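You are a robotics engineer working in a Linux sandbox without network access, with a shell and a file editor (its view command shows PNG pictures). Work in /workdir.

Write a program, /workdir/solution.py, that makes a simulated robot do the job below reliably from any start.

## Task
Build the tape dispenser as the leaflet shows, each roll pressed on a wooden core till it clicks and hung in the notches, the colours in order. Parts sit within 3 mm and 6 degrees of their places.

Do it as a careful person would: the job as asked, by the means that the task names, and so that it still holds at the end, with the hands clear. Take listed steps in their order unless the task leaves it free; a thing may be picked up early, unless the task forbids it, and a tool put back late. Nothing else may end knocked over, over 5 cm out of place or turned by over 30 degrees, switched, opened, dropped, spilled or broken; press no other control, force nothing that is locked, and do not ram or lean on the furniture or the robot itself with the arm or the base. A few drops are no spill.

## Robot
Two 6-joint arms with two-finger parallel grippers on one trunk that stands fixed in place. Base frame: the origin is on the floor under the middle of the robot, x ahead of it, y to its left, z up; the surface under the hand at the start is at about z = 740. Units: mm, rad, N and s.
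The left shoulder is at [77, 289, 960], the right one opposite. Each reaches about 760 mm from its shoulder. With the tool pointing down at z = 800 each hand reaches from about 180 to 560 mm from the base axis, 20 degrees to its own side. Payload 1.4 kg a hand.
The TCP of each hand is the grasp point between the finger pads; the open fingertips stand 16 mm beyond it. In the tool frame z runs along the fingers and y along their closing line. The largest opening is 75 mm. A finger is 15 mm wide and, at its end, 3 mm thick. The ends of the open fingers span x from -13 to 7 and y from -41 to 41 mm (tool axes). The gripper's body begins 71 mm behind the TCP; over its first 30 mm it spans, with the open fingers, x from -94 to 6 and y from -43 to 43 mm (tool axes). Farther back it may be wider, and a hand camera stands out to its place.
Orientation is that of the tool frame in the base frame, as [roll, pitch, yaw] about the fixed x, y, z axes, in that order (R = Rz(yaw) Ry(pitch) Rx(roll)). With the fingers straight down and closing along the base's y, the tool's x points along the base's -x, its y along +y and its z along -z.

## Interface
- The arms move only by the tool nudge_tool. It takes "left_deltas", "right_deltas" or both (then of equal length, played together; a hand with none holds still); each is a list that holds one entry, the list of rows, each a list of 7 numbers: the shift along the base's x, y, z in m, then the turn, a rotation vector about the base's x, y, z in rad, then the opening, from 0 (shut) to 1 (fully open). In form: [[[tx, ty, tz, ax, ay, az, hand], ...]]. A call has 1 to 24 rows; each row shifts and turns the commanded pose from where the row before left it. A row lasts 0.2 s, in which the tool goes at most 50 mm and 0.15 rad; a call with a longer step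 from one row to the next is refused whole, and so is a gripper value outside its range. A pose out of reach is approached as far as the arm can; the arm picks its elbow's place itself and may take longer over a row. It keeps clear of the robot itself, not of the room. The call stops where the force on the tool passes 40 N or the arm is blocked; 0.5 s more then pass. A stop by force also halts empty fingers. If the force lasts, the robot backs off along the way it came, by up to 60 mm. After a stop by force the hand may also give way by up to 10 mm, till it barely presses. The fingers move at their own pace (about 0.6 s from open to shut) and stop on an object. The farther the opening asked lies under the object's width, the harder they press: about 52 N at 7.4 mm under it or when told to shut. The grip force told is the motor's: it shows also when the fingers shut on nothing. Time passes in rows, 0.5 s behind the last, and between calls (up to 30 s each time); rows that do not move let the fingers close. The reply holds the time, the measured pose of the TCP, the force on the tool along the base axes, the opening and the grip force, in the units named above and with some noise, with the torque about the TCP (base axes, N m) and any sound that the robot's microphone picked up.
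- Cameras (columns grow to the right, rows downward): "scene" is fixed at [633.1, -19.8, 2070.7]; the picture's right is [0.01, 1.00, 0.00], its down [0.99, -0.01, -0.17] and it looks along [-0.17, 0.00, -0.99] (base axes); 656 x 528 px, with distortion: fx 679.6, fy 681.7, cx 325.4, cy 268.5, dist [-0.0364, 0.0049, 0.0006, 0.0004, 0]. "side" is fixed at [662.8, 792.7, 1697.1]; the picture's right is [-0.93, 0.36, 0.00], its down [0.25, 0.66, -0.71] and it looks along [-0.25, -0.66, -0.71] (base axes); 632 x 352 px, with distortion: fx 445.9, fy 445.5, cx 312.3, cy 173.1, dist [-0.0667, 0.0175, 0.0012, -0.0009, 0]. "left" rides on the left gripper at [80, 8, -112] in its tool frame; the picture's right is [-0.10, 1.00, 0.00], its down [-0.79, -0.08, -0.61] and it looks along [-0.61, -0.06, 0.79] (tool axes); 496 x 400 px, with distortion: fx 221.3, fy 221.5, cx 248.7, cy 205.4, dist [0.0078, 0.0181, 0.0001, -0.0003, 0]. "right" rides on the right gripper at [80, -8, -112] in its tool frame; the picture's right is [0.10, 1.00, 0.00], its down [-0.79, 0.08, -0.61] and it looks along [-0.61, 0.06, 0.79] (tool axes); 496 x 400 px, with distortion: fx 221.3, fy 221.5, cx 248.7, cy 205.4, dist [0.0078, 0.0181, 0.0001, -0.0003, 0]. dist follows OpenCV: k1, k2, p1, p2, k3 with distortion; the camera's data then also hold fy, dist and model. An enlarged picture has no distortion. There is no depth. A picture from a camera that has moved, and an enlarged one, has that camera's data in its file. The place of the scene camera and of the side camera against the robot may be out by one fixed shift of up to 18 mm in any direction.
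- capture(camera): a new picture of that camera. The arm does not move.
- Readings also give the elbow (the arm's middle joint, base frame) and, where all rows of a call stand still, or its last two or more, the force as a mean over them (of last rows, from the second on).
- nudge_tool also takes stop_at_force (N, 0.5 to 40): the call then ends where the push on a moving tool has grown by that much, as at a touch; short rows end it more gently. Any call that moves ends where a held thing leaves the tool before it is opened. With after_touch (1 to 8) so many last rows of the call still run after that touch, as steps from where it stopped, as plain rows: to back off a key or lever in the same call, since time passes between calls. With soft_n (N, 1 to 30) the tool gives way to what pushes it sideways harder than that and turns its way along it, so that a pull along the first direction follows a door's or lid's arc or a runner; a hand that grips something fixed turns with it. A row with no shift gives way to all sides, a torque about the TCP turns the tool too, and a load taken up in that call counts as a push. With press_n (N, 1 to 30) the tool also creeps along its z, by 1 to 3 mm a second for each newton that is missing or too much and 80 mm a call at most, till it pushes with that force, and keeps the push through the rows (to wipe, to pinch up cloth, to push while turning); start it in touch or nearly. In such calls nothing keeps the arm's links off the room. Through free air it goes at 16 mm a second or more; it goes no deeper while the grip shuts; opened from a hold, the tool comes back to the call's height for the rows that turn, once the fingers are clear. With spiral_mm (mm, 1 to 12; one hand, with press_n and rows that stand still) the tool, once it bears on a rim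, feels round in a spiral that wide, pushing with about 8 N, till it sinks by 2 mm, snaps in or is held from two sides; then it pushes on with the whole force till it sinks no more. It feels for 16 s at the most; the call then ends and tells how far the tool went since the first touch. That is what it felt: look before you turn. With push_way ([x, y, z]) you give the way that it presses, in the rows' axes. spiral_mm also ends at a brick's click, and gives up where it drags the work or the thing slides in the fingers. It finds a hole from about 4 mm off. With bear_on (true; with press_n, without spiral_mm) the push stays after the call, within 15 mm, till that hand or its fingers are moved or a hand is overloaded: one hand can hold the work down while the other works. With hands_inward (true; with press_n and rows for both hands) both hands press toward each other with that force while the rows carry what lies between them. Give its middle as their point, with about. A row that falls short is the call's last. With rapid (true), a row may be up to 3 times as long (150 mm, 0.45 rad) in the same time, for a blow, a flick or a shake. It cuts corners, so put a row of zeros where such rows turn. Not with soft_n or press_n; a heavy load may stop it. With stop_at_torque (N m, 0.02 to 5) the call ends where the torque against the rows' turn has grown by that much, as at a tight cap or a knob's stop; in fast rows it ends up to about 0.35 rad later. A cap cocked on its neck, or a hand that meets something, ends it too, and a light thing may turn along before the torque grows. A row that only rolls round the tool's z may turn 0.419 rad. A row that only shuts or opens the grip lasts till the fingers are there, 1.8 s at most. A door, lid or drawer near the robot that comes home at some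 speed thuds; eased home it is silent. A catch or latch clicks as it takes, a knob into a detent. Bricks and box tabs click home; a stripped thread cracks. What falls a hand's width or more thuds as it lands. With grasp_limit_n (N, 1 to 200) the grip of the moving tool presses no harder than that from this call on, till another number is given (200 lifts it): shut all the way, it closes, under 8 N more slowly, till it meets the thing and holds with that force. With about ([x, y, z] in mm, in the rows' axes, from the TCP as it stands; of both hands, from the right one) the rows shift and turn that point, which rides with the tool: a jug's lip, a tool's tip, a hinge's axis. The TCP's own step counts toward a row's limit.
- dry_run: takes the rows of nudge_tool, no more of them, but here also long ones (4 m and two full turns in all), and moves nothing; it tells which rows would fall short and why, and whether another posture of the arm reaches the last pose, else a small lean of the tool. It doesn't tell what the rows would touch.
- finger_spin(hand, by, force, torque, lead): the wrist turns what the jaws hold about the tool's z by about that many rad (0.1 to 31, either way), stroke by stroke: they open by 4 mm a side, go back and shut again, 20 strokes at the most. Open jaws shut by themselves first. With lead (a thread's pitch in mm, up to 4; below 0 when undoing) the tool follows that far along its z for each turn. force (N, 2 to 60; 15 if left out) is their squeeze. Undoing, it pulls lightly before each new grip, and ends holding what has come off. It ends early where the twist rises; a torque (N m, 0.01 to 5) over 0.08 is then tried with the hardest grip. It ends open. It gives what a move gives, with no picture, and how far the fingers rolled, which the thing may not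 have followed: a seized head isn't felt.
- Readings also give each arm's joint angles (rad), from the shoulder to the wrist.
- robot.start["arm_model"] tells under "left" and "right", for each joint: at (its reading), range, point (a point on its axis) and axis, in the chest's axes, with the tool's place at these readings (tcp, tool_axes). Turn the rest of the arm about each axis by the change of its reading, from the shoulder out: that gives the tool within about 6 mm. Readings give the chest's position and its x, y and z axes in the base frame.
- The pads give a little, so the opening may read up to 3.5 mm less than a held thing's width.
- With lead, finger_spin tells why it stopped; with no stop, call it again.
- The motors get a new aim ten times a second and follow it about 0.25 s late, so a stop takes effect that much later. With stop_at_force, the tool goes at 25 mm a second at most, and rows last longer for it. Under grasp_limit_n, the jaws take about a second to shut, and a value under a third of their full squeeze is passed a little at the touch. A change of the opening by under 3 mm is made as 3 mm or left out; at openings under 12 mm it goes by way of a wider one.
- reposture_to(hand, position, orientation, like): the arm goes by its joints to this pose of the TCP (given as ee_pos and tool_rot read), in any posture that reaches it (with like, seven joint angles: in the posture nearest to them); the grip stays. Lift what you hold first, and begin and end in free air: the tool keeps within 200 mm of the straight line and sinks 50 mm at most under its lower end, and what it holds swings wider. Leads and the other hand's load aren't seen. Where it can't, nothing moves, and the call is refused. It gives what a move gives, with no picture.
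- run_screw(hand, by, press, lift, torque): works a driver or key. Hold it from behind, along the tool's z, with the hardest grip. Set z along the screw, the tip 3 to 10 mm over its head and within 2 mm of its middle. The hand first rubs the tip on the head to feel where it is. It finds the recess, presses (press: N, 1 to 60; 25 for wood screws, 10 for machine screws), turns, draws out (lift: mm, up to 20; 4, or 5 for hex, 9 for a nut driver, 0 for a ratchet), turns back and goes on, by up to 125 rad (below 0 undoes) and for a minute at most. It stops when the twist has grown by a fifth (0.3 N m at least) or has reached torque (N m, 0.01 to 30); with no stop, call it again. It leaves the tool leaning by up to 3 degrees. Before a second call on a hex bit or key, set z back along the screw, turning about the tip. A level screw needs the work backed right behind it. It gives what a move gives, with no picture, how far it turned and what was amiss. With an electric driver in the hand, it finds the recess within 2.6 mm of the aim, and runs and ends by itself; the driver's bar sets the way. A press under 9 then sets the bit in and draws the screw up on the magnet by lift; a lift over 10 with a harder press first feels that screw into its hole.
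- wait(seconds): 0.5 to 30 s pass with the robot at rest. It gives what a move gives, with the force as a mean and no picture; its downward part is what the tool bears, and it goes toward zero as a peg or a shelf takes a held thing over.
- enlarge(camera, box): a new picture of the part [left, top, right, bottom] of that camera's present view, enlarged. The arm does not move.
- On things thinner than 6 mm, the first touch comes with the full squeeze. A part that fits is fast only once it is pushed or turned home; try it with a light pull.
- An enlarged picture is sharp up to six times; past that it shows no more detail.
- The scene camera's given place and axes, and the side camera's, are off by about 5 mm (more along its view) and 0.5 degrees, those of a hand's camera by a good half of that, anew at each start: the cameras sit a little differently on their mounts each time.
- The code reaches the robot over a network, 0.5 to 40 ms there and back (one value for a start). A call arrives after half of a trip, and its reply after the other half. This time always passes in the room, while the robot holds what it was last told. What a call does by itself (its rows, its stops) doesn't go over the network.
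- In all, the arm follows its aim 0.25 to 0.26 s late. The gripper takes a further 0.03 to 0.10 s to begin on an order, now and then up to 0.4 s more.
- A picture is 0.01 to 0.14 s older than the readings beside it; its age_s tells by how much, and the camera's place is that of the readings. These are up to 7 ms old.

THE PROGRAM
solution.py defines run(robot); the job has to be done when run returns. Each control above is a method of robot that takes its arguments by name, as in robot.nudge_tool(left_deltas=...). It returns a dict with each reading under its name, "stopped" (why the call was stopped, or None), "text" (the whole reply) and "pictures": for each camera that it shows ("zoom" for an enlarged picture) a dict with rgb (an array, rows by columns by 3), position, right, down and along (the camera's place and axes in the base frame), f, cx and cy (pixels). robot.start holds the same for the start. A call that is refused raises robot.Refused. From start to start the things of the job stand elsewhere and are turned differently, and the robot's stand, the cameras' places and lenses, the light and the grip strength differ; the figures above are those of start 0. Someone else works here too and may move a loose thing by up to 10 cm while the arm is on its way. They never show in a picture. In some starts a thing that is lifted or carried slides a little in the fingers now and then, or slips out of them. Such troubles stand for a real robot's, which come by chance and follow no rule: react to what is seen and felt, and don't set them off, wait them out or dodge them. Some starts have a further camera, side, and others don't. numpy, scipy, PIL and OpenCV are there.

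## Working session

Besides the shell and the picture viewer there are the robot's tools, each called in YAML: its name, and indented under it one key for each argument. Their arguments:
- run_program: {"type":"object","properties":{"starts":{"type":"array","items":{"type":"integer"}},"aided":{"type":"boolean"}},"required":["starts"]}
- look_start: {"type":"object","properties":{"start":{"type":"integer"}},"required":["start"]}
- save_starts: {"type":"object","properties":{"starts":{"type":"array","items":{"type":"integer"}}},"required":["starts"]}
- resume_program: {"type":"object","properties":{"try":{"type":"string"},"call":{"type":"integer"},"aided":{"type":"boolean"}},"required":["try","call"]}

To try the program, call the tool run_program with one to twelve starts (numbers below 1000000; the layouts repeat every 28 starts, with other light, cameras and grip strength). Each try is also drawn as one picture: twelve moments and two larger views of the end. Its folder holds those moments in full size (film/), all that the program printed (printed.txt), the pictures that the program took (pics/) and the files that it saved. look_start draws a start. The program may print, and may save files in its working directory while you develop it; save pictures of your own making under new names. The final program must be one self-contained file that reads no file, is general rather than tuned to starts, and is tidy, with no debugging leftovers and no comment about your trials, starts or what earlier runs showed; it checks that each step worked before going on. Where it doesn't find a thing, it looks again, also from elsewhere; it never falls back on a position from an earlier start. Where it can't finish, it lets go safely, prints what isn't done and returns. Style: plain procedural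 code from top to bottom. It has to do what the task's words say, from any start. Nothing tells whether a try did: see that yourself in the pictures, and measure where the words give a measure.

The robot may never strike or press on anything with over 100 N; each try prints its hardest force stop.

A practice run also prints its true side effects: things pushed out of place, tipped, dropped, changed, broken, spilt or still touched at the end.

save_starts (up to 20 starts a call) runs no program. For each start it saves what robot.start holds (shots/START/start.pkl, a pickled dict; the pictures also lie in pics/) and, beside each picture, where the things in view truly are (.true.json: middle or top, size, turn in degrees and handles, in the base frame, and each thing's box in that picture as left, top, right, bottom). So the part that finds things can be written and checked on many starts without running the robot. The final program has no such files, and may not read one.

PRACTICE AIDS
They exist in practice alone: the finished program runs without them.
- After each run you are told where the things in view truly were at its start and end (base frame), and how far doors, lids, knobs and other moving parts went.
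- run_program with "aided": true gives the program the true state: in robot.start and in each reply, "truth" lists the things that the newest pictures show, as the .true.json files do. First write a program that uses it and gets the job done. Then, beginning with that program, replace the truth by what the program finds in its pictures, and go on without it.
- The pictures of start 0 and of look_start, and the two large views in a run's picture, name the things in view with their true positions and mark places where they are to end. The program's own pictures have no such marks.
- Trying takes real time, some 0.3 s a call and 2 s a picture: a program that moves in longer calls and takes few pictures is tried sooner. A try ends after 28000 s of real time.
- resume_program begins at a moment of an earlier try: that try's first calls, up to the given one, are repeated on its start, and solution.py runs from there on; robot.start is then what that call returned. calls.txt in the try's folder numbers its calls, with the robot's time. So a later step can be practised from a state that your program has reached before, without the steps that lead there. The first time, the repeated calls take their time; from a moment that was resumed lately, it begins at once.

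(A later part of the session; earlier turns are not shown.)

View /workdir/tmp/a.png

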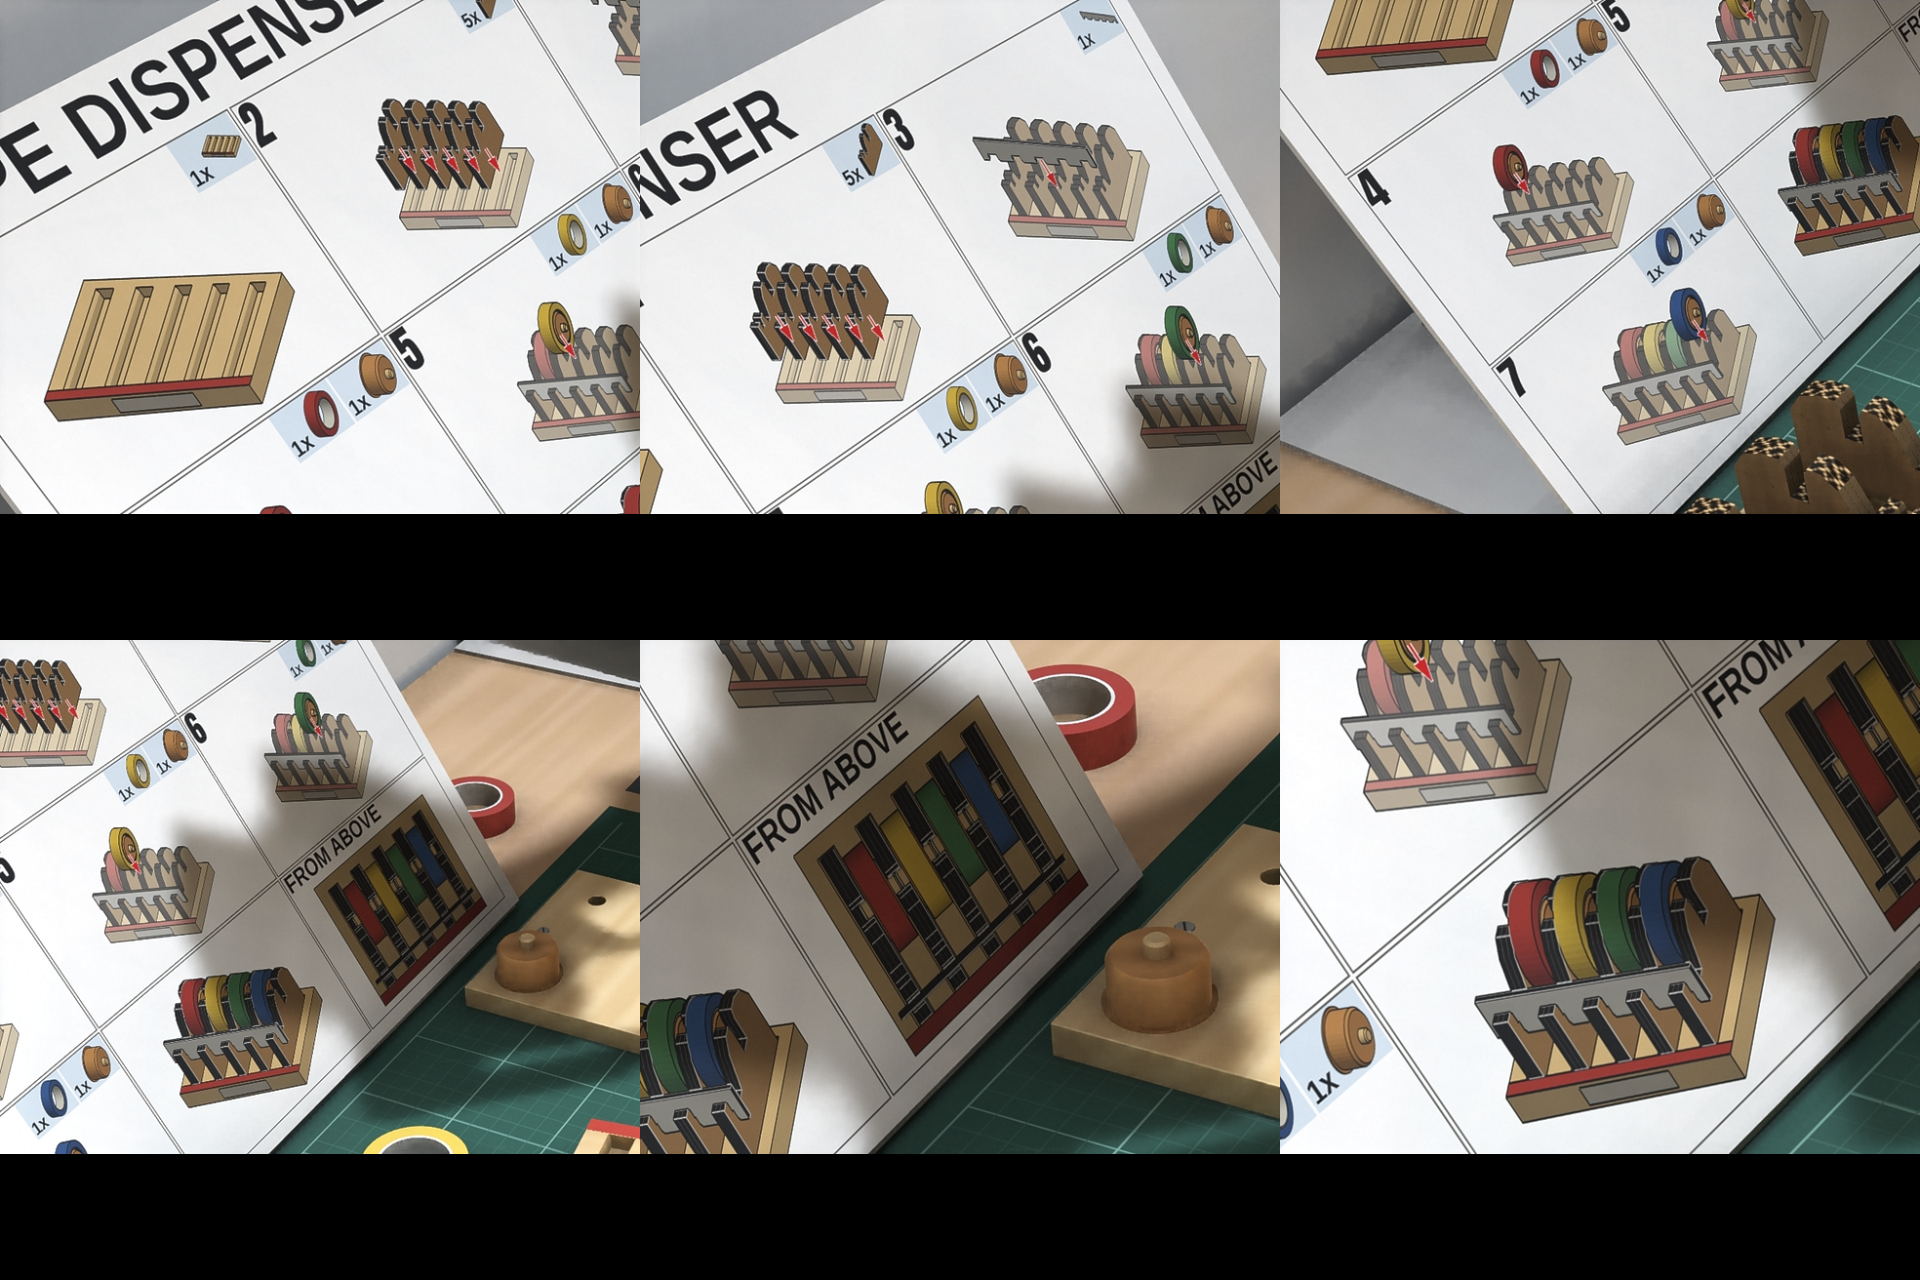

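View /workdir/tmp/b.png

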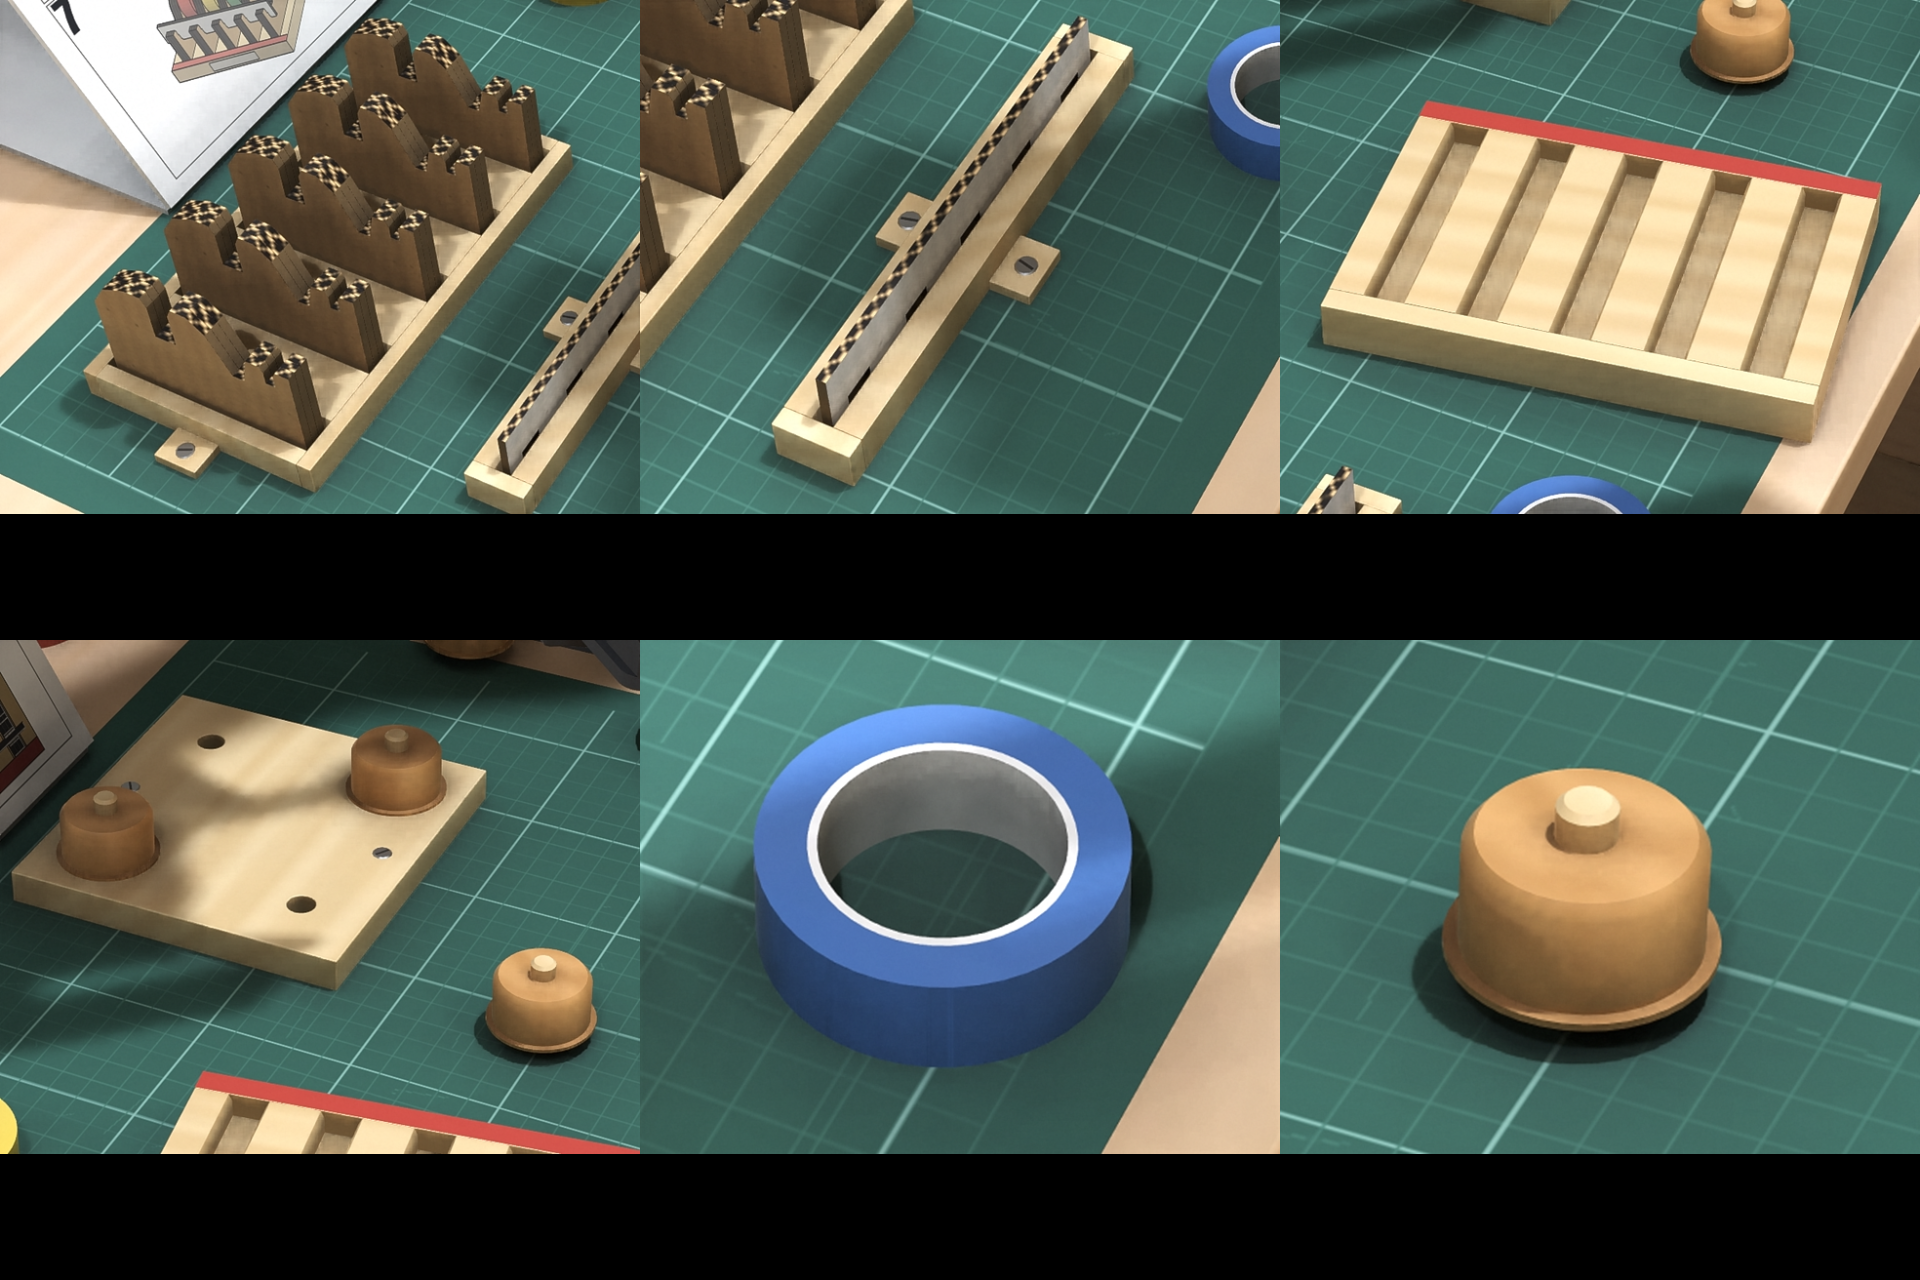

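```bash
cd /workdir; cat > tmp/tab.py <<'E'
import json,glob,numpy as np
for s in range(28):
    th={}
    for f in glob.glob(f'shots/{s}/pics/*.true.json'):
        for t in json.load(open(f))['things']:
            th[(t['name'],tuple(t['centre']))]=t
    T=list(th.values())
    rail=[t for t in T if t['name']=='combed rail'][0]
    a=np.radians(rail['yaw']); R=np.array([[np.cos(a),np.sin(a)],[-np.sin(a),np.cos(a)]])
    o=np.array(rail['centre'][:2])
    loc=lambda t:'(%d,%d)'%tuple(R@(np.array(t['centre'][:2])-o))
    dR=lambda t:int(np.hypot(t['centre'][0]-60,t['centre'][1]+300))
    dL=lambda t:int(np.hypot(t['centre'][0]-60,t['centre'][1]-300))
    b=[t for t in T if t['name']=='dispenser base'][0]
    lf=[t for t in T if t['name']=='leaflet']
    ch=[t for t in T if 'cheek' in t['name']]
    print(s,'rail',o.astype(int),int(rail['yaw']),'chk',max(dL(t) for t in ch),'base',loc(b),int((b['yaw']-rail['yaw']+180)%360-180),'leaf',[loc(t)+str(int(t['yaw']-rail['yaw'])) for t in lf],
      'C',' '.join(loc(t)+('J' if t['centre'][2]>759 else '')+('T%d'%t['tilt'] if t['tilt'] else '')+':%d'%dR(t) for t in T if 'core' in t['name']),'R',' '.join(t['name'][0]+loc(t)+('T%d'%t['tilt'] if t['tilt'] else '')+':%d'%dR(t) for t in T if 'roll' in t['name']))
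    if s in(0,6):print([loc(t) for t in ch])
E
python3 tmp/tab.py
```

```text
0 rail [484 124] -135 chk 596 base (181,98) -1 leaf ['(184,289)-1'] C (199,-57):404 (472,171):213 (132,-19):467 (67,-83):538 R r(458,294):326 y(306,-53):298 g(491,96):145 b(406,-13):193
['(-86,111)', '(-50,110)', '(-15,110)', '(21,110)', '(56,110)']
1 rail [555  53] -135 chk 686 base (190,99) 0 leaf ['(120,275)2'] C (401,265):416 (408,146)J:312 (236,9):378 (408,74)J:259 R r(516,187):299 y(251,-60):350 g(506,82):205 b(137,-37):466
2 rail [555 124] -135 chk 662 base (162,65) 69 leaf [] C (331,146)J:374 (408,146)J:311 (296,53)T28:368 (504,234):319 R r(502,123):227 y(219,-78):430 g(477,9):182 b(340,-21):311
3 rail [555  53] -135 chk 686 base (183,101) -3 leaf ['(189,285)0'] C (446,269):400 (339,-52):264 (267,-10):343 (277,-86):322 R r(511,152):267 y(144,-41):458 g(478,62):203 b(420,-51):185
4 rail [555 124] -135 chk 662 base (205,58) -79 leaf [] C (471,323):413 (472,258):356 (361,-71):289 (404,39)T30:261 R r(521,133):224 y(330,4):324 g(504,48):176 b(433,-58):216
5 rail [555 124] -135 chk 662 base (190,108) -11 leaf ['(168,286)-1'] C (331,146)J:374 (446,163)T25:295 (113,-29):537 (301,7):352 R r(462,325):419 y(205,-7):446 g(475,-13):177 b(285,-80):365
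6 rail [405 130] -90 chk 508 base (190,99) 0 leaf [] C (297,56)T28:423 (131,-49):420 (38,-74):475 (501,112):463 R r(213,2):410 y(324,-32):330 g(506,270):620 b(403,-47):299
['(-87,110)', '(-50,110)', '(-14,110)', '(21,110)', '(57,110)']
7 rail [555 195] -135 chk 645 base (156,-11) 99 leaf [] C (145,137):571 (465,265):354 (289,72):417 (261,-57):442 R r(482,125):250 y(338,-40):363 g(544,288):327 b(424,-29):277
8 rail [555 124] -135 chk 662 base (200,98) 0 leaf [] C (256,-47):393 (172,-66):477 (419,38)T28:247 (131,7):521 R r(506,176):267 y(101,-63):548 g(510,16):154 b(328,-59):321
9 rail [590 230] -135 chk 675 base (148,83) -102 leaf [] C (331,146)J:442 (529,259):340 (456,82):304 (521,179):290 R r(255,131):510 y(287,-8):462 g(248,-84):507 b(407,-60):347
10 rail [405 230] -90 chk 472 base (211,113) -5 leaf [] C (528,144):490 (211,5):474 (450,153):505 (152,-7):507 R r(313,-41):373 y(216,-70):417 g(464,244):593 b(441,14):370
11 rail [590 230] -135 chk 675 base (181,26) 9 leaf [] C (404,39)T29:347 (231,151):539 (-1,-67):754 (467,297):410 R r(494,144):293 y(210,-81):545 g(511,9):237 b(365,-44):386
12 rail [455 180] -90 chk 535 base (192,69) 133 leaf [] C (384,-62):346 (466,250):646 (332,73)J:491 (215,-75):415 R r(519,316):713 y(123,-70):482 g(515,98):495 b(325,9):433
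13 rail [405 230] -90 chk 472 base (173,93) 13 leaf [] C (332,145)J:529 (515,329):675 (509,252):598 (318,-48):364 R r(489,123):470 y(72,-55):542 g(471,18):368 b(191,-34):460
14 rail [555 124] -135 chk 662 base (186,65) 128 leaf [] C (340,-59):309 (266,-68):383 (436,267):382 (443,160)T27:295 R r(522,136):225 y(131,-77):519 g(483,-16):169 b(405,-4):248
15 rail [555 195] -135 chk 645 base (181,-6) -52 leaf ['(190,286)0'] C (174,133):542 (441,177)T27:313 (419,40)T30:283 (258,137):462 R r(499,63):210 y(318,-57):385 g(487,271):344 b(446,-41):257
16 rail [355 280] -90 chk 412 base (217,24) 91 leaf [] C (103,56):592 (273,139):532 (481,223):528 (80,-50):556 R r(490,125):430 y(326,-39):360 g(482,36):346 b(410,-32):313
17 rail [555  53] -135 chk 686 base (196,-21) 99 leaf ['(189,285)0'] C (331,146)J:364 (524,96):210 (316,-17):295 (408,74)J:259 R r(473,259):381 y(177,119):475 g(498,-10):135 b(82,-61):518
18 rail [555 194] -135 chk 645 base (201,112) 7 leaf [] C (237,-62):465 (511,166):251 (45,-77):658 (500,66):209 R r(504,230):302 y(337,-53):365 g(253,10):445 b(164,4):535
19 rail [555 124] -135 chk 662 base (181,74) -103 leaf [] C (235,-60):414 (486,144):253 (298,98)T30:381 (408,74)J:271 R r(445,291):398 y(327,0):326 g(507,5):152 b(407,-29):243
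20 rail [520  88] -135 chk 640 base (183,94) 1 leaf ['(190,284)0'] C (376,-24):225 (408,144)J:274 (302,29):307 (407,73)J:229 R r(499,185):256 y(275,-48):323 g(469,5):141 b(172,-7):429
21 rail [405 230] -90 chk 472 base (169,100) -2 leaf [] C (333,-20):380 (342,38)T29:427 (515,206):552 (408,73)J:436 R r(503,134):480 y(135,-18):512 g(475,-53):297 b(212,-53):431
22 rail [555 124] -135 chk 662 base (164,79) -96 leaf ['(190,286)0'] C (331,146)J:374 (408,146)J:311 (235,-62):414 (306,2):347 R r(501,188):281 y(-15,-74):665 g(501,-17):152 b(344,-65):305
23 rail [555 124] -135 chk 662 base (200,112) 9 leaf ['(205,287)0'] C (407,145)J:311 (378,-12):274 (331,74)J:341 (181,-13):469 R r(497,224):314 y(103,-51):545 g(493,4):165 b(241,-1):410
24 rail [520 159] -135 chk 619 base (194,119) 3 leaf [] C (332,145)J:349 (464,205):277 (515,297):327 (376,37)T27:275 R r(480,19):170 y(215,0):434 g(304,-60):350 b(130,-39):521
25 rail [555 124] -135 chk 662 base (177,115) -3 leaf [] C (221,-72):429 (311,-11):340 (458,274):376 (536,251):321 R r(470,175):287 y(122,-44):527 g(504,50):176 b(408,-6):245
26 rail [520 159] -135 chk 619 base (176,74) 95 leaf ['(190,284)0'] C (100,-63):553 (461,71):201 (270,136):403 (374,28):276 R r(479,147):225 y(305,2):344 g(498,231):276 b(288,-66):367
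27 rail [255 380] -90 chk 347 base (209,107) 6 leaf [] C (502,163):400 (488,67):325 (324,-69):377 (408,73)J:382 R r(481,285):520 y(128,-11):581 g(392,5):351 b(226,-29):483
```

look_start:
  start: 13

```text
time_s: 0.0
left_ee_pos: [311.1, 245.3, 985.2]
left_tool_rot: [3.133, 0.004, -3.142]
left_contact_force: [1.5, 0.7, 0.3]
left_wrist_torque: [-0.02, 0.0, 0.0]
left_grip_width: 75.1
left_finger_force: 0.0
left_joint angles: [0.188, 0.105, 0.0, 1.693, 1.342, 1.581, 0.188]
left_elbow: [106.9, 291.0, 1223.0]
right_ee_pos: [285.2, -429.1, 998.2]
right_tool_rot: [-3.126, -0.005, 3.138]
right_contact_force: [0.0, 0.8, 0.6]
right_wrist_torque: [-0.01, 0.0, 0.04]
right_grip_width: 75.1
right_finger_force: 0.1
right_joint angles: [-0.44, 0.099, 0.0, 1.651, 1.389, 1.587, -0.436]
right_elbow: [102.1, -320.0, 1222.9]
chest position: [0.0, 0.1, 960.0]
chest axes: [[1.0, 0.0, 0.0], [0.0, 1.0, 0.0], [0.0, 0.0, 1.0]]
pictures: runs/004_start13/pics/000_scene.png, runs/004_start13/pics/000_right.png, runs/004_start13/pics/000_left.png, runs/004_start13/pics/000_side.png
```

```bash
cd /workdir; mkdir -p dev
cat > solution.py <<'E'
import pickle, cv2, numpy as np
from scipy.spatial.transform import Rotation as Rot
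def run(robot):
    def show(tag,r):
        print(tag, r['time_s'], r['right_ee_pos'], r['right_tool_rot'], r['right_contact_force'], r['right_joint angles'], r['stopped'], list(r.get('pictures',{})))
    def mv(d,n=1,w=(0,0,0),g=1,still=0):
        rows=[[d[0]/1000/n,d[1]/1000/n,d[2]/1000/n,w[0]/n,w[1]/n,w[2]/n,g]]*n+[[0,0,0,0,0,0,g]]*still
        r=robot.nudge_tool(right_deltas=[rows]); show(str(d),r); return r
    show('start',robot.start)
    r=mv((0,0,0)); print(r['text']); print(r.keys())
    mv((50,0,-100),5)
    mv((0,0,0)); mv((0,0,0),5)
    for i in range(6): mv((1,0,0))
    for i in range(6): mv((-1,0,0))
    for i in range(6): mv((0,1,0))
    for i in range(6): mv((0,-1,0))
    for i in range(6): mv((0,0,1))
    for i in range(6): mv((0,0,-1))
    for i in range(4): mv((0,0,0),w=(0,0,.01))
    for i in range(4): mv((0,0,0),w=(0,.01,0))
    r=robot.capture(camera='right'); print(r['text'],r.keys())
    r=robot.dry_run(right_deltas=[[[.3,0,-.1,0,0,0,1]]]); print(r)
    r=robot.wait(seconds=2); show('wait',r)
E
```

```text
(no output)
```

run_program:
  starts: [1]

```text
start 1: the program ran to its end; ended at 39 s after 51 calls; force stops 0; side effects: none; picture: runs/005_start1/film.png
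truly, at the start (base frame, mm): dispenser base middle [491.0, -152.0, 748.0], turned -135.0 degrees; notched cheek middle [694.0, 37.0, 772.0], turned -135.0 degrees; notched cheek middle [669.0, 11.0, 772.0], turned -135.0 degrees; notched cheek middle [643.0, -14.0, 772.0], turned -135.0 degrees; notched cheek middle [618.0, -40.0, 772.0], turned -135.0 degrees; notched cheek middle [593.0, -65.0, 772.0], turned -135.0 degrees; combed rail middle [555.0, 53.0, 757.0], turned -135.0 degrees; wooden core middle [459.0, -419.0, 754.0], turned 142.0 degrees; wooden core middle [370.0, -339.0, 761.0], turned -135.0 degrees; wooden core middle [394.0, -121.0, 754.0], turned -136.0 degrees; wooden core middle [319.0, -288.0, 761.0], turned -135.0 degrees; red tape roll middle [322.0, -445.0, 747.0], turned -75.0 degrees; yellow tape roll middle [335.0, -82.0, 747.0], turned 62.0 degrees; green tape roll middle [255.0, -364.0, 747.0], turned -109.0 degrees; blue tape roll middle [431.0, -18.0, 747.0], turned -145.0 degrees; leaflet middle [665.0, -227.0, 873.0], turned -133.0 degrees
truly, at the end (base frame, mm): dispenser base middle [491.0, -152.0, 748.0], turned -135.0 degrees; notched cheek middle [694.0, 37.0, 772.0], turned -135.0 degrees; notched cheek middle [669.0, 11.0, 772.0], turned -135.0 degrees; notched cheek middle [643.0, -14.0, 772.0], turned -135.0 degrees; notched cheek middle [618.0, -40.0, 772.0], turned -135.0 degrees; notched cheek middle [593.0, -65.0, 772.0], turned -135.0 degrees; combed rail middle [555.0, 53.0, 757.0], turned -135.0 degrees; wooden core middle [459.0, -419.0, 754.0], turned 142.0 degrees; wooden core middle [370.0, -339.0, 761.0], turned -135.0 degrees; wooden core middle [394.0, -121.0, 754.0], turned -136.0 degrees; wooden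 core middle [319.0, -288.0, 761.0], turned -135.0 degrees; red tape roll middle [322.0, -445.0, 747.0], turned -75.0 degrees; yellow tape roll middle [335.0, -82.0, 747.0], turned 62.0 degrees; green tape roll middle [255.0, -364.0, 747.0], turned -109.0 degrees; blue tape roll middle [431.0, -18.0, 747.0], turned -145.0 degrees; leaflet middle [665.0, -227.0, 873.0], turned -133.0 degrees
0.384, 0.0, 1.658, 1.114, 1.562, 0.421] None []
(0, 0, -1) 26.9 [345.5, -151.4, 907.6] [3.139, -0.014, 3.14] [-1.0, 0.0, -2.0] [0.419, 0.384, 0.0, 1.658, 1.112, 1.562, 0.421] None []
(0, 0, -1) 27.7 [345.6, -151.2, 907.5] [3.139, -0.014, 3.14] [0.5, 0.2, -1.1] [0.421, 0.384, 0.0, 1.658, 1.112, 1.562, 0.421] None []
(0, 0, -1) 28.4 [346.1, -151.4, 907.3] [3.138, -0.012, 3.14] [1.0, 1.7, -1.3] [0.419, 0.384, 0.0, 1.658, 1.11, 1.562, 0.421] None []
(0, 0, -1) 29.1 [346.6, -151.1, 907.2] [3.136, -0.01, 3.14] [1.8, 1.0, 0.5] [0.419, 0.384, 0.0, 1.658, 1.108, 1.562, 0.421] None []
(0, 0, -1) 29.8 [347.2, -150.6, 907.1] [3.136, -0.007, 3.14] [3.2, 2.4, -0.2] [0.421, 0.384, 0.0, 1.658, 1.105, 1.562, 0.421] None []
(0, 0, -1) 30.6 [346.5, -151.0, 905.8] [3.136, -0.009, 3.14] [3.5, 2.5, 0.8] [0.419, 0.384, 0.0, 1.665, 1.1, 1.562, 0.421] None []
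(0, 0, 0) 31.3 [346.4, -151.0, 905.8] [3.137, -0.009, -3.14] [1.7, 1.2, 0.8] [0.421, 0.384, 0.0, 1.665, 1.1, 1.562, 0.417] None []
(0, 0, 0) 32.0 [346.8, -151.2, 905.6] [3.135, -0.007, -3.128] [2.6, 1.0, 0.8] [0.421, 0.384, 0.0, 1.665, 1.098, 1.562, 0.407] None []
(0, 0, 0) 32.7 [346.7, -151.0, 905.8] [3.135, -0.005, -3.119] [1.5, 0.9, -0.6] [0.422, 0.382, 0.0, 1.665, 1.096, 1.562, 0.398] None []
(0, 0, 0) 33.5 [346.8, -151.4, 905.6] [3.136, -0.005, -3.114] [1.9, 0.8, -0.4] [0.422, 0.384, 0.0, 1.663, 1.098, 1.564, 0.394] None []
(0, 0, 0) 34.2 [345.5, -151.0, 906.1] [3.135, -0.012, -3.108] [-6.5, -3.0, -1.6] [0.422, 0.384, 0.0, 1.662, 1.103, 1.56, 0.389] None []
(0, 0, 0) 34.9 [347.5, -151.2, 907.9] [3.135, -0.012, -3.108] [-4.2, -1.2, -1.0] [0.421, 0.389, 0.0, 1.648, 1.114, 1.559, 0.387] None []
(0, 0, 0) 35.6 [347.1, -151.6, 907.6] [3.134, -0.021, -3.105] [-4.5, -2.1, -0.9] [0.419, 0.394, 0.0, 1.642, 1.121, 1.557, 0.382] None []
(0, 0, 0) 36.4 [347.2, -151.6, 908.0] [3.136, -0.028, -3.103] [-3.5, -0.7, 1.2] [0.419, 0.401, 0.0, 1.632, 1.131, 1.555, 0.38] None []
taken dict_keys(['stopped', 'text', 'taken', 'pictures'])
{'stopped': None, 'text': 'right hand would fall short: row 1 (row 1: joint 4 at its end (1 is at the shoulder); short by 153.0 mm and 0.0 rad; no clear posture reaches the last pose from here)', 'right hand would fall short': 'row 1 (row 1: joint 4 at its end (1 is at the shoulder); short by 153.0 mm and 0.0 rad; no clear posture reaches the last pose from here)', 'pictures': {}}
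wait 38.9 [347.2, -151.4, 908.2] [3.136, -0.028, -3.103] [-4.4, -1.2, -0.7] [0.419, 0.401, 0.0, 1.632, 1.131, 1.555, 0.38] None []
```

```bash
cd /workdir; cut -c1-150 runs/005_start1/printed.txt | head -62
```

```text
start 0.0 [297.4, -151.5, 1007.6] [3.131, 0.0, -3.14] [0.2, 0.0, -0.3] [0.48, 0.176, 0.0, 1.524, 1.436, 1.562, 0.48] None ['scene', 'right', 'left', '
(0, 0, 0) 0.8 [297.6, -151.6, 1007.6] [3.131, 0.0, -3.141] [-0.3, 0.6, -0.1] [0.48, 0.176, 0.0, 1.524, 1.436, 1.562, 0.48] None []
time_s: 0.8
left_ee_pos: [284.2, 426.9, 1000.0]
left_tool_rot: [3.134, -0.009, -3.14]
left_contact_force: [-0.3, 0.7, 0.7]
left_mean force: [-0.15, 0.24, -0.08]
left_wrist_torque: [0.0, 0.01, -0.01]
left_grip_width: 74.9
left_finger_force: 0.1
left_joint angles: [-0.436, 0.099, 0.0, 1.644, 1.403, 1.581, -0.435]
left_elbow: [102.0, 319.0, 1223.1]
right_ee_pos: [297.6, -151.6, 1007.6]
right_tool_rot: [3.131, 0.0, -3.141]
right_contact_force: [-0.3, 0.6, -0.1]
right_mean force: [0.1, 0.06, -0.06]
right_wrist_torque: [0.0, 0.03, -0.01]
right_grip_width: 74.9
right_finger_force: 0.0
right_joint angles: [0.48, 0.176, 0.0, 1.524, 1.436, 1.562, 0.48]
right_elbow: [119.0, -269.0, 1220.1]
right joints allow a turn about the tool's z of: [1.571, -2.618]
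chest position: [0.2, -0.0, 960.1]
chest axes: [[1.0, 0.0, 0.0], [0.0, 1.0, 0.0], [0.0, 0.0, 1.0]]
dict_keys(['stopped', 'text', 'time_s', 'left_ee_pos', 'left_tool_rot', 'left_contact_force', 'left_mean force', 'left_wrist_torque', 'left_grip_width
(50, 0, -100) 2.3 [348.3, -148.9, 913.6] [3.126, 0.014, 3.14] [-1.1, 1.1, 2.0] [0.422, 0.363, 0.0, 1.656, 1.103, 1.562, 0.424] None []
(0, 0, 0) 3.0 [348.3, -148.9, 913.6] [3.126, 0.012, 3.14] [-1.8, 0.5, 1.1] [0.422, 0.363, 0.0, 1.656, 1.103, 1.562, 0.424] None []
(0, 0, 0) 4.5 [348.2, -149.0, 913.5] [3.126, 0.012, 3.14] [-0.4, 1.0, 0.7] [0.422, 0.363, 0.0, 1.658, 1.103, 1.562, 0.424] None []
(1, 0, 0) 5.3 [347.9, -149.0, 912.6] [3.128, 0.01, 3.14] [-1.1, 0.0, 1.1] [0.422, 0.365, 0.0, 1.658, 1.103, 1.562, 0.424] None []
(1, 0, 0) 6.0 [347.7, -149.6, 910.1] [3.131, 0.002, 3.14] [-6.4, -1.4, -1.7] [0.421, 0.374, 0.0, 1.658, 1.103, 1.562, 0.422] None []
(1, 0, 0) 6.7 [347.8, -149.5, 910.0] [3.131, 0.002, 3.14] [-3.1, -0.1, 0.4] [0.421, 0.375, 0.0, 1.658, 1.103, 1.562, 0.424] None []
(1, 0, 0) 7.4 [348.3, -150.8, 908.6] [3.133, 0.0, 3.14] [-4.0, -0.6, -0.7] [0.419, 0.379, 0.0, 1.656, 1.103, 1.562, 0.421] None []
(1, 0, 0) 8.2 [349.9, -150.7, 909.0] [3.133, 0.0, 3.14] [-4.0, -1.2, -0.8] [0.417, 0.384, 0.0, 1.651, 1.105, 1.562, 0.419] None []
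(1, 0, 0) 8.9 [350.9, -150.3, 908.9] [3.131, 0.002, 3.14] [-5.0, -1.1, -1.5] [0.417, 0.386, 0.0, 1.646, 1.103, 1.562, 0.419] None []
(-1, 0, 0) 9.6 [351.1, -150.5, 909.1] [3.131, 0.002, 3.14] [-1.6, 0.3, -0.2] [0.415, 0.386, 0.0, 1.646, 1.103, 1.562, 0.417] None []
(-1, 0, 0) 10.3 [351.1, -150.5, 909.1] [3.131, 0.002, 3.14] [-0.4, 0.8, -0.4] [0.415, 0.386, 0.0, 1.646, 1.103, 1.562, 0.417] None []
(-1, 0, 0) 11.0 [351.1, -150.4, 909.1] [3.131, 0.004, 3.14] [-0.1, 0.2, 0.0] [0.415, 0.386, 0.0, 1.646, 1.103, 1.562, 0.417] None []
(-1, 0, 0) 11.8 [351.1, -150.2, 909.2] [3.131, 0.004, 3.14] [1.7, 1.7, 1.9] [0.417, 0.386, 0.0, 1.646, 1.103, 1.562, 0.417] None []
(-1, 0, 0) 12.5 [350.2, -150.7, 908.5] [3.133, 0.0, 3.14] [0.6, 0.9, 0.8] [0.415, 0.386, 0.0, 1.649, 1.103, 1.562, 0.417] None []
(-1, 0, 0) 13.2 [348.2, -151.0, 906.8] [3.135, -0.005, -3.141] [3.5, 1.8, 1.2] [0.417, 0.384, 0.0, 1.658, 1.101, 1.562, 0.419] None []
(0, 1, 0) 13.9 [348.1, -151.1, 906.7] [3.135, -0.005, -3.141] [3.1, 2.1, 0.9] [0.417, 0.386, 0.0, 1.658, 1.101, 1.562, 0.419] None []
(0, 1, 0) 14.7 [347.8, -150.7, 906.7] [3.134, -0.007, 3.142] [2.1, 1.2, -0.8] [0.419, 0.386, 0.0, 1.658, 1.101, 1.562, 0.419] None []
(0, 1, 0) 15.4 [347.7, -150.0, 906.8] [3.134, -0.007, -3.14] [2.0, 1.3, -0.1] [0.421, 0.386, 0.0, 1.658, 1.101, 1.562, 0.419] None []
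(0, 1, 0) 16.1 [347.6, -149.7, 906.7] [3.134, -0.005, -3.14] [2.5, 1.5, 0.5] [0.422, 0.386, 0.0, 1.658, 1.101, 1.562, 0.419] None []
(0, 1, 0) 16.8 [347.5, -149.3, 906.7] [3.135, -0.007, -3.14] [1.7, 0.5, 0.6] [0.422, 0.386, 0.0, 1.658, 1.101, 1.562, 0.421] None []
(0, 1, 0) 17.6 [346.8, -148.3, 906.6] [3.135, -0.007, -3.138] [1.0, -0.6, -0.8] [0.426, 0.386, 0.0, 1.658, 1.101, 1.562, 0.422] None []
(0, -1, 0) 18.3 [346.9, -148.3, 906.7] [3.135, -0.005, -3.138] [1.8, 0.4, 0.2] [0.426, 0.386, 0.0, 1.658, 1.101, 1.562, 0.422] None []
(0, -1, 0) 19.0 [347.0, -148.5, 906.7] [3.135, -0.005, -3.138] [2.1, 0.3, 1.5] [0.426, 0.384, 0.0, 1.658, 1.101, 1.562, 0.422] None []
(0, -1, 0) 19.7 [347.4, -149.4, 906.9] [3.135, -0.007, -3.14] [1.3, 0.5, 0.5] [0.422, 0.386, 0.0, 1.658, 1.101, 1.562, 0.422] None []
(0, -1, 0) 20.4 [347.4, -149.6, 906.9] [3.134, -0.005, -3.141] [3.2, 1.1, 1.1] [0.422, 0.384, 0.0, 1.658, 1.101, 1.562, 0.422] None []
(0, -1, 0) 21.2 [347.4, -149.9, 906.5] [3.135, -0.007, -3.141] [3.5, 1.5, 0.7] [0.421, 0.384, 0.0, 1.658, 1.101, 1.562, 0.422] None []
(0, -1, 0) 21.9 [347.3, -150.3, 906.3] [3.135, -0.007, 3.14] [2.5, 2.5, 0.9] [0.421, 0.384, 0.0, 1.66, 1.101, 1.562, 0.421] None []
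(0, 0, 1) 22.6 [347.2, -150.3, 906.3] [3.135, -0.007, 3.14] [2.9, 1.9, 1.1] [0.421, 0.384, 0.0, 1.66, 1.101, 1.562, 0.421] None []
(0, 0, 1) 23.3 [346.9, -150.4, 906.5] [3.136, -0.009, 3.14] [3.2, 1.5, -0.4] [0.421, 0.384, 0.0, 1.66, 1.103, 1.562, 0.421] None []
(0, 0, 1) 24.1 [346.6, -150.8, 907.0] [3.136, -0.009, 3.14] [3.4, 0.8, -0.5] [0.421, 0.384, 0.0, 1.66, 1.103, 1.562, 0.421] None []
(0, 0, 1) 24.8 [346.5, -151.1, 907.1] [3.136, -0.009, 3.14] [1.1, 1.8, -1.1] [0.419, 0.384, 0.0, 1.66, 1.105, 1.562, 0.421] None []
(0, 0, 1) 25.5 [346.1, -151.3, 907.2] [3.138, -0.012, 3.14] [1.0, 1.1, -1.5] [0.419, 0.384, 0.0, 1.66, 1.108, 1.562, 0.421] None []
(0, 0, 1) 26.2 [345.3, -151.5, 907.7] [3.14, -0.016, 3.14] [-1.1, -0.1, -1.7] [0.419, 0.384, 0.0, 1.658, 1.114, 1.562, 0.421] None []
(0, 0, -1) 26.9 [345.5, -151.4, 907.6] [3.139, -0.014, 3.14] [-1.0, 0.0, -2.0] [0.419, 0.384, 0.0, 1.658, 1.112, 1.562, 0.421] None []
(0, 0, -1) 27.7 [345.6, -151.2, 907.5] [3.139, -0.014, 3.14] [0.5, 0.2, -1.1] [0.421, 0.384, 0.0, 1.658, 1.112, 1.562, 0.421] None []
(0, 0, -1) 28.4 [346.1, -151.4, 907.3] [3.138, -0.012, 3.14] [1.0, 1.7, -1.3] [0.419, 0.384, 0.0, 1.658, 1.11, 1.562, 0.421] None []
(0, 0, -1) 29.1 [346.6, -151.1, 907.2] [3.136, -0.01, 3.14] [1.8, 1.0, 0.5] [0.419, 0.384, 0.0, 1.658, 1.108, 1.562, 0.421] None []
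```

```bash
cd /workdir; cat > tmp/kin0.py <<'E'
import pickle,numpy as np
from scipy.spatial.transform import Rotation as Rot
np.set_printoptions(precision=3,suppress=True,linewidth=200)
def zero(m):
    q=np.array(m['at']);P=np.array(m['point'],float);A=np.array(m['axis'],float);t=np.array(m['tcp'],float);R=np.array(m['tool_axes']).T
    for j in [0,1,3,4,5,6]:
        r=Rot.from_rotvec(-q[j]*A[j]/np.linalg.norm(A[j])).as_matrix()
        for k in range(j+1,7):
            P[k]=P[j]+r@(P[k]-P[j]);A[k]=r@A[k]
        t=P[j]+r@(t-P[j]);R=r@R
    return P,A,t,R
for side in('left','right'):
    Z=[zero(pickle.load(open(f'shots/{s}/start.pkl','rb'))['arm_model'][side]) for s in range(28)]
    for i in range(4):
        a=np.array([z[i] for z in Z]);print(side,i);print(a.mean(0).ravel(),'sd',a.std(0).max())
E
python3 tmp/kin0.py
```

```text
left 0
[ 60.    300.    -40.9    80.    299.97   -0.     80.    299.97   -0.     80.003 299.976 263.995  19.994 299.977 508.991 -19.513 299.994 582.993  19.996 264.691 582.99 ] sd 0.07896671004172914
left 1
[ 0.  0. -1.  0.  1.  0.  0.  0.  0.  0.  1. -0.  0.  1. -0. -1. -0.  0.  0.  1. -0.] sd 0.00011276788688971203
left 2
[ 63.991 133.697 582.998] sd 0.0755771286735972
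left 3
[ 1.  0. -0.  0.  0. -1. -0.  1.  0.] sd 0.00012163433940800746
right 0
[  60.    -300.     -40.9     80.001 -299.977   -0.      80.001 -299.977   -0.      79.997 -299.976  264.      19.997 -299.965  509.006  -19.501 -300.     583.008   19.998 -264.704  582.996] sd 0.06711713539427108
right 1
[ 0.  0.  1. -0.  1.  0.  0.  0.  0. -0.  1.  0. -0.  1. -0.  1.  0. -0. -0.  1. -0.] sd 0.00010804740024424721
right 2
[  63.995 -133.692  583.008] sd 0.08256777106925221
right 3
[ 1.  0. -0. -0.  0.  1.  0. -1. -0.] sd 0.0001118889568235814
```

```bash
cd /workdir; cat > dev/x_kin.py <<'E'
import numpy as np, cv2, pickle, time
from scipy.spatial.transform import Rotation
np.set_printoptions(precision=2,suppress=True,linewidth=200)
SIDE = {'left': 1.0, 'right': -1.0}
Q_LOW = np.array([-2.58, -1.53, 0.04, -1.535, 0.04, -2.059])
Q_HIGH = np.array([3.01, 2.05, 3.05, 1.535, 3.10, 2.059])
UPPER, FORE, FORE_BEND = 264.0, np.hypot(60.0, 245.0), np.arctan2(60.0, 245.0)
def rot(v): return Rotation.from_rotvec(v).as_matrix()
def rotvec(R): return Rotation.from_matrix(R).as_rotvec()
def pose(R=None, p=(0,0,0)):
    T=np.eye(4); T[:3,3]=p
    if R is not None: T[:3,:3]=R
    return T
def inv(T): return pose(T[:3,:3].T, -T[:3,:3].T@T[:3,3])
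def rx(a): c,s=np.cos(a),np.sin(a); return np.array([[1,0,0],[0,c,-s],[0,s,c]])
def ry(a): c,s=np.cos(a),np.sin(a); return np.array([[c,0,s],[0,1,0],[-s,0,c]])
def rz(a): c,s=np.cos(a),np.sin(a); return np.array([[c,-s,0],[s,c,0],[0,0,1]])
def chain(hand,q):
    s=SIDE[hand]
    R=rz(-s*q[0]); p0=np.array([60,300*s,960.]); p1=p0+R@[20,0,0]
    R1=R@ry(q[1]); p2=p1+R1@[0,0,264]
    R2=R1@ry(q[2]); p3=p2+R2@[-60,0,245]
    R3=R2@ry(q[3]); p4=p3+R3@[0,0,74]
    R4=R3@rx(-s*q[4]); R5=R4@ry(q[5])
    T=pose(R5@rx(s*np.pi/2), p4+R5@[44,-166.3*s,0])
    return T,np.array([p0,p1,p2,p3,p4,p4]),np.array([[0,0,-s],R[:,1],R[:,1],R[:,1],-s*R3[:,0],R4[:,1]])
def fk(hand,q): return chain(hand,q)[0]
def jac(hand,q):
    T,P,A=chain(hand,q)
    return np.vstack([np.cross(A,T[:3,3]-P).T,A.T])
def ik(hand,T,margin=0.0):
    s=SIDE[hand]; R=T[:3,:3]
    w=T[:3,3]-R@[44,0,166.3]-[60,300*s,960]
    az=np.arctan2(w[1],w[0]); L=rz(-az)@R; z=L[:,2]
    q4=np.arccos(np.clip(-s*z[1],-1,1)); phi=np.arctan2(z[0],z[2])%(2*np.pi)
    M=(ry(phi)@rx(-s*q4)).T@L@rx(-s*np.pi/2); q5=np.arctan2(M[0,2],M[0,0])
    h=np.hypot(w[0],w[1])-20-74*np.sin(phi); v=w[2]-74*np.cos(phi)
    c=(h*h+v*v-UPPER**2-FORE**2)/(2*UPPER*FORE)
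    if abs(c)>1: return None
    b=np.arccos(c); q1=np.arctan2(h,v)-np.arctan2(FORE*np.sin(b),UPPER+FORE*np.cos(b)); q2=b+FORE_BEND
    q=np.array([-s*az,q1,q2,phi-q1-q2,q4,q5])
    return q if np.all(q>=Q_LOW+margin) and np.all(q<=Q_HIGH-margin) else None
def down(yaw,tilt=0.0,roll=0.0):
    return rz(yaw)@ry(-tilt)@np.diag([-1.,1,-1])@rz(roll)
def read_pose(r,h): return pose(Rotation.from_euler('xyz',r[h+'_tool_rot']).as_matrix(),r[h+'_ee_pos'])
def read_q(r,h): return np.array(r[h+'_joint angles'])[[0,1,3,4,5,6]]
def cam_pose(p): 
    R=np.array([p['right'],p['down'],p['along']],float).T; u,_,v=np.linalg.svd(R)
    return pose(u@v,p['position'])
E
cat > dev/x_rig.py <<'E'
class Rig: pass
S=Rig()
def begin(robot):
    S.robot=robot; S.r=robot.start; S.log=[]
    S.cmd={h:read_pose(S.r,h) for h in SIDE}; S.g={h:1.0 for h in SIDE}
def send(h,poses,g=None,**kw):
    if g is not None: S.g[h]=g
    rows=[]
    for T in poses:
        rows.append([*((T[:3,3]-S.cmd[h][:3,3])/1000),*rotvec(T[:3,:3]@S.cmd[h][:3,:3].T),S.g[h]]); S.cmd[h]=T
    for i in range(0,len(rows),24):
        S.r=S.robot.nudge_tool(**{h+'_deltas':[[[float(x) for x in w] for w in rows[i:i+24]]]},**kw)
        S.log.append(('move',h,poses[min(i+23,len(poses)-1)],{k:v for k,v in S.r.items() if k not in('pictures',)}))
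        if S.r['stopped']: print('STOP',S.r['stopped']); S.cmd[h]=read_pose(S.r,h); break
    return S.r
def line(A,B,step=40,turn=.13):
    w=rotvec(B[:3,:3]@A[:3,:3].T); n=int(max(1,np.ceil(np.linalg.norm(B[:3,3]-A[:3,3])/step),np.ceil(np.linalg.norm(w)/turn)))
    return [pose(rot(w*k/n)@A[:3,:3],A[:3,3]+(B[:3,3]-A[:3,3])*k/n) for k in range(1,n+1)]
def go(h,T,g=None,step=40,**kw):
    if ik(h,T) is None: print('no ik',T[:3,3]); return None
    return send(h,line(S.cmd[h],T,step)+[T],g,**kw)
def snap(cam,box=None,tag=''):
    r=S.robot.capture(camera=cam) if box is None else S.robot.enlarge(camera=cam,box=[int(b) for b in box])
    p=list(r['pictures'].values())[0]
    S.log.append(('pic',cam,tag,p,{k:v for k,v in S.r.items() if k!='pictures'},dict(S.cmd)))
    return p
def end(): pickle.dump(S.log,open('log.pkl','wb'))
E
cat > tmp/t.py <<'E'
exec(open('dev/x_kin.py').read())
for s in range(3):
  d=pickle.load(open(f'shots/{s}/start.pkl','rb'))
  for h in SIDE:
    q=np.array(d['arm_model'][h]['at'])[[0,1,3,4,5,6]];T=read_pose(d,h)
    print(fk(h,q)[:3,3]-T[:3,3],rotvec(fk(h,q)[:3,:3]@T[:3,:3].T)*1e3,(ik(h,fk(h,q))-q)*1e3)
    print((inv(T)@cam_pose(d['pictures'][h]))[:3].ravel().round(4).tolist())
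E
python3 tmp/t.py
cat > dev/e1.py <<'E'
def run(robot):
    begin(robot)
    D=np.radians
    go('left',pose(down(0),[250,330,1000]))
    h='right'
    for i,(p,yaw,tilt) in enumerate([((380,-150,900),-45,0),((380,-150,830),-45,0),((380,-150,830),0,0),((380,-150,830),45,0),((380,-150,830),-90,0),((400,-100,830),-45,30),((400,-100,830),-45,-20),
        ((330,-250,830),-45,0),((250,-300,830),-45,0),((470,0,830),0,10),((470,0,900),0,10),((380,-150,900),-45,0),((380,-150,830),-45,0)]):
        if go(h,pose(down(D(yaw),D(tilt)),p)) is None: continue
        snap(h,tag=i)
        if i==1:
            p=snap(h,[0,0,496,400],'full'); print({k:(v if k!='rgb' else v.shape) for k,v in p.items()})
            p=snap(h,[124,60,372,260],'half'); print({k:(v if k!='rgb' else v.shape) for k,v in p.items()})
    go(h,pose(down(0),[300,-250,1000]))
    h='left'
    for i,(p,yaw,tilt) in enumerate([((450,50,900),-45,0),((520,20,880),-45,25),((600,0,860),-45,45),((640,30,840),-45,50),((550,50,830),-45,30),((450,-50,830),-45,30),((450,-50,830),-45,0)]):
        if go(h,pose(down(D(yaw),D(tilt)),p)) is None: continue
        snap(h,tag=i)
        if i==3: snap('scene'); snap('side')
    end()
E
cat dev/x_kin.py dev/x_rig.py dev/e1.py > solution.py
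```

```text
[-0.05  0.    0.1 ] [-0.05  0.26  1.19] [ 0. -0.  0. -0.  0.  0.]
[-0.0963, -0.7865, -0.61, 81.4282, 0.9953, -0.0761, -0.059, 7.4405, -0.0, -0.6129, 0.7902, -111.4656]
[-0.2  -0.15 -0.03] [0.88 0.65 0.1 ] [ 0.  0. -0.  0.  0.  0.]
[0.0976, -0.787, -0.6092, 79.4647, 0.9952, 0.0769, 0.06, -9.2854, -0.0004, -0.6121, 0.7908, -109.9775]
[-0.06 -0.02 -0.  ] [-0.23 -0.4  -0.79] [-0.  0. -0.  0.  0. -0.]
[-0.0981, -0.7867, -0.6095, 81.581, 0.9952, -0.0767, -0.0613, 7.8349, 0.0015, -0.6126, 0.7904, -111.314]
[ 0.15 -0.03 -0.02] [ 0.35 -0.61 -0.35] [ 0. -0.  0. -0.  0.  0.]
[0.0976, -0.7868, -0.6095, 79.3166, 0.9952, 0.0779, 0.0588, -9.2058, 0.0013, -0.6123, 0.7906, -110.3037]
[ 0.16  0.17 -0.02] [-0.19  1.11  0.61] [ 0.  0. -0.  0.  0.  0.]
[-0.0978, -0.7869, -0.6092, 80.7061, 0.9952, -0.0774, -0.0598, 6.9763, -0.0001, -0.6122, 0.7907, -111.21]
[0.09 0.14 0.03] [-0.8   0.29  0.14] [ 0.  0. -0.  0.  0.  0.]
[0.0966, -0.7865, -0.61, 79.0054, 0.9953, 0.0767, 0.0588, -7.6598, 0.0006, -0.6128, 0.7902, -110.7052]
```

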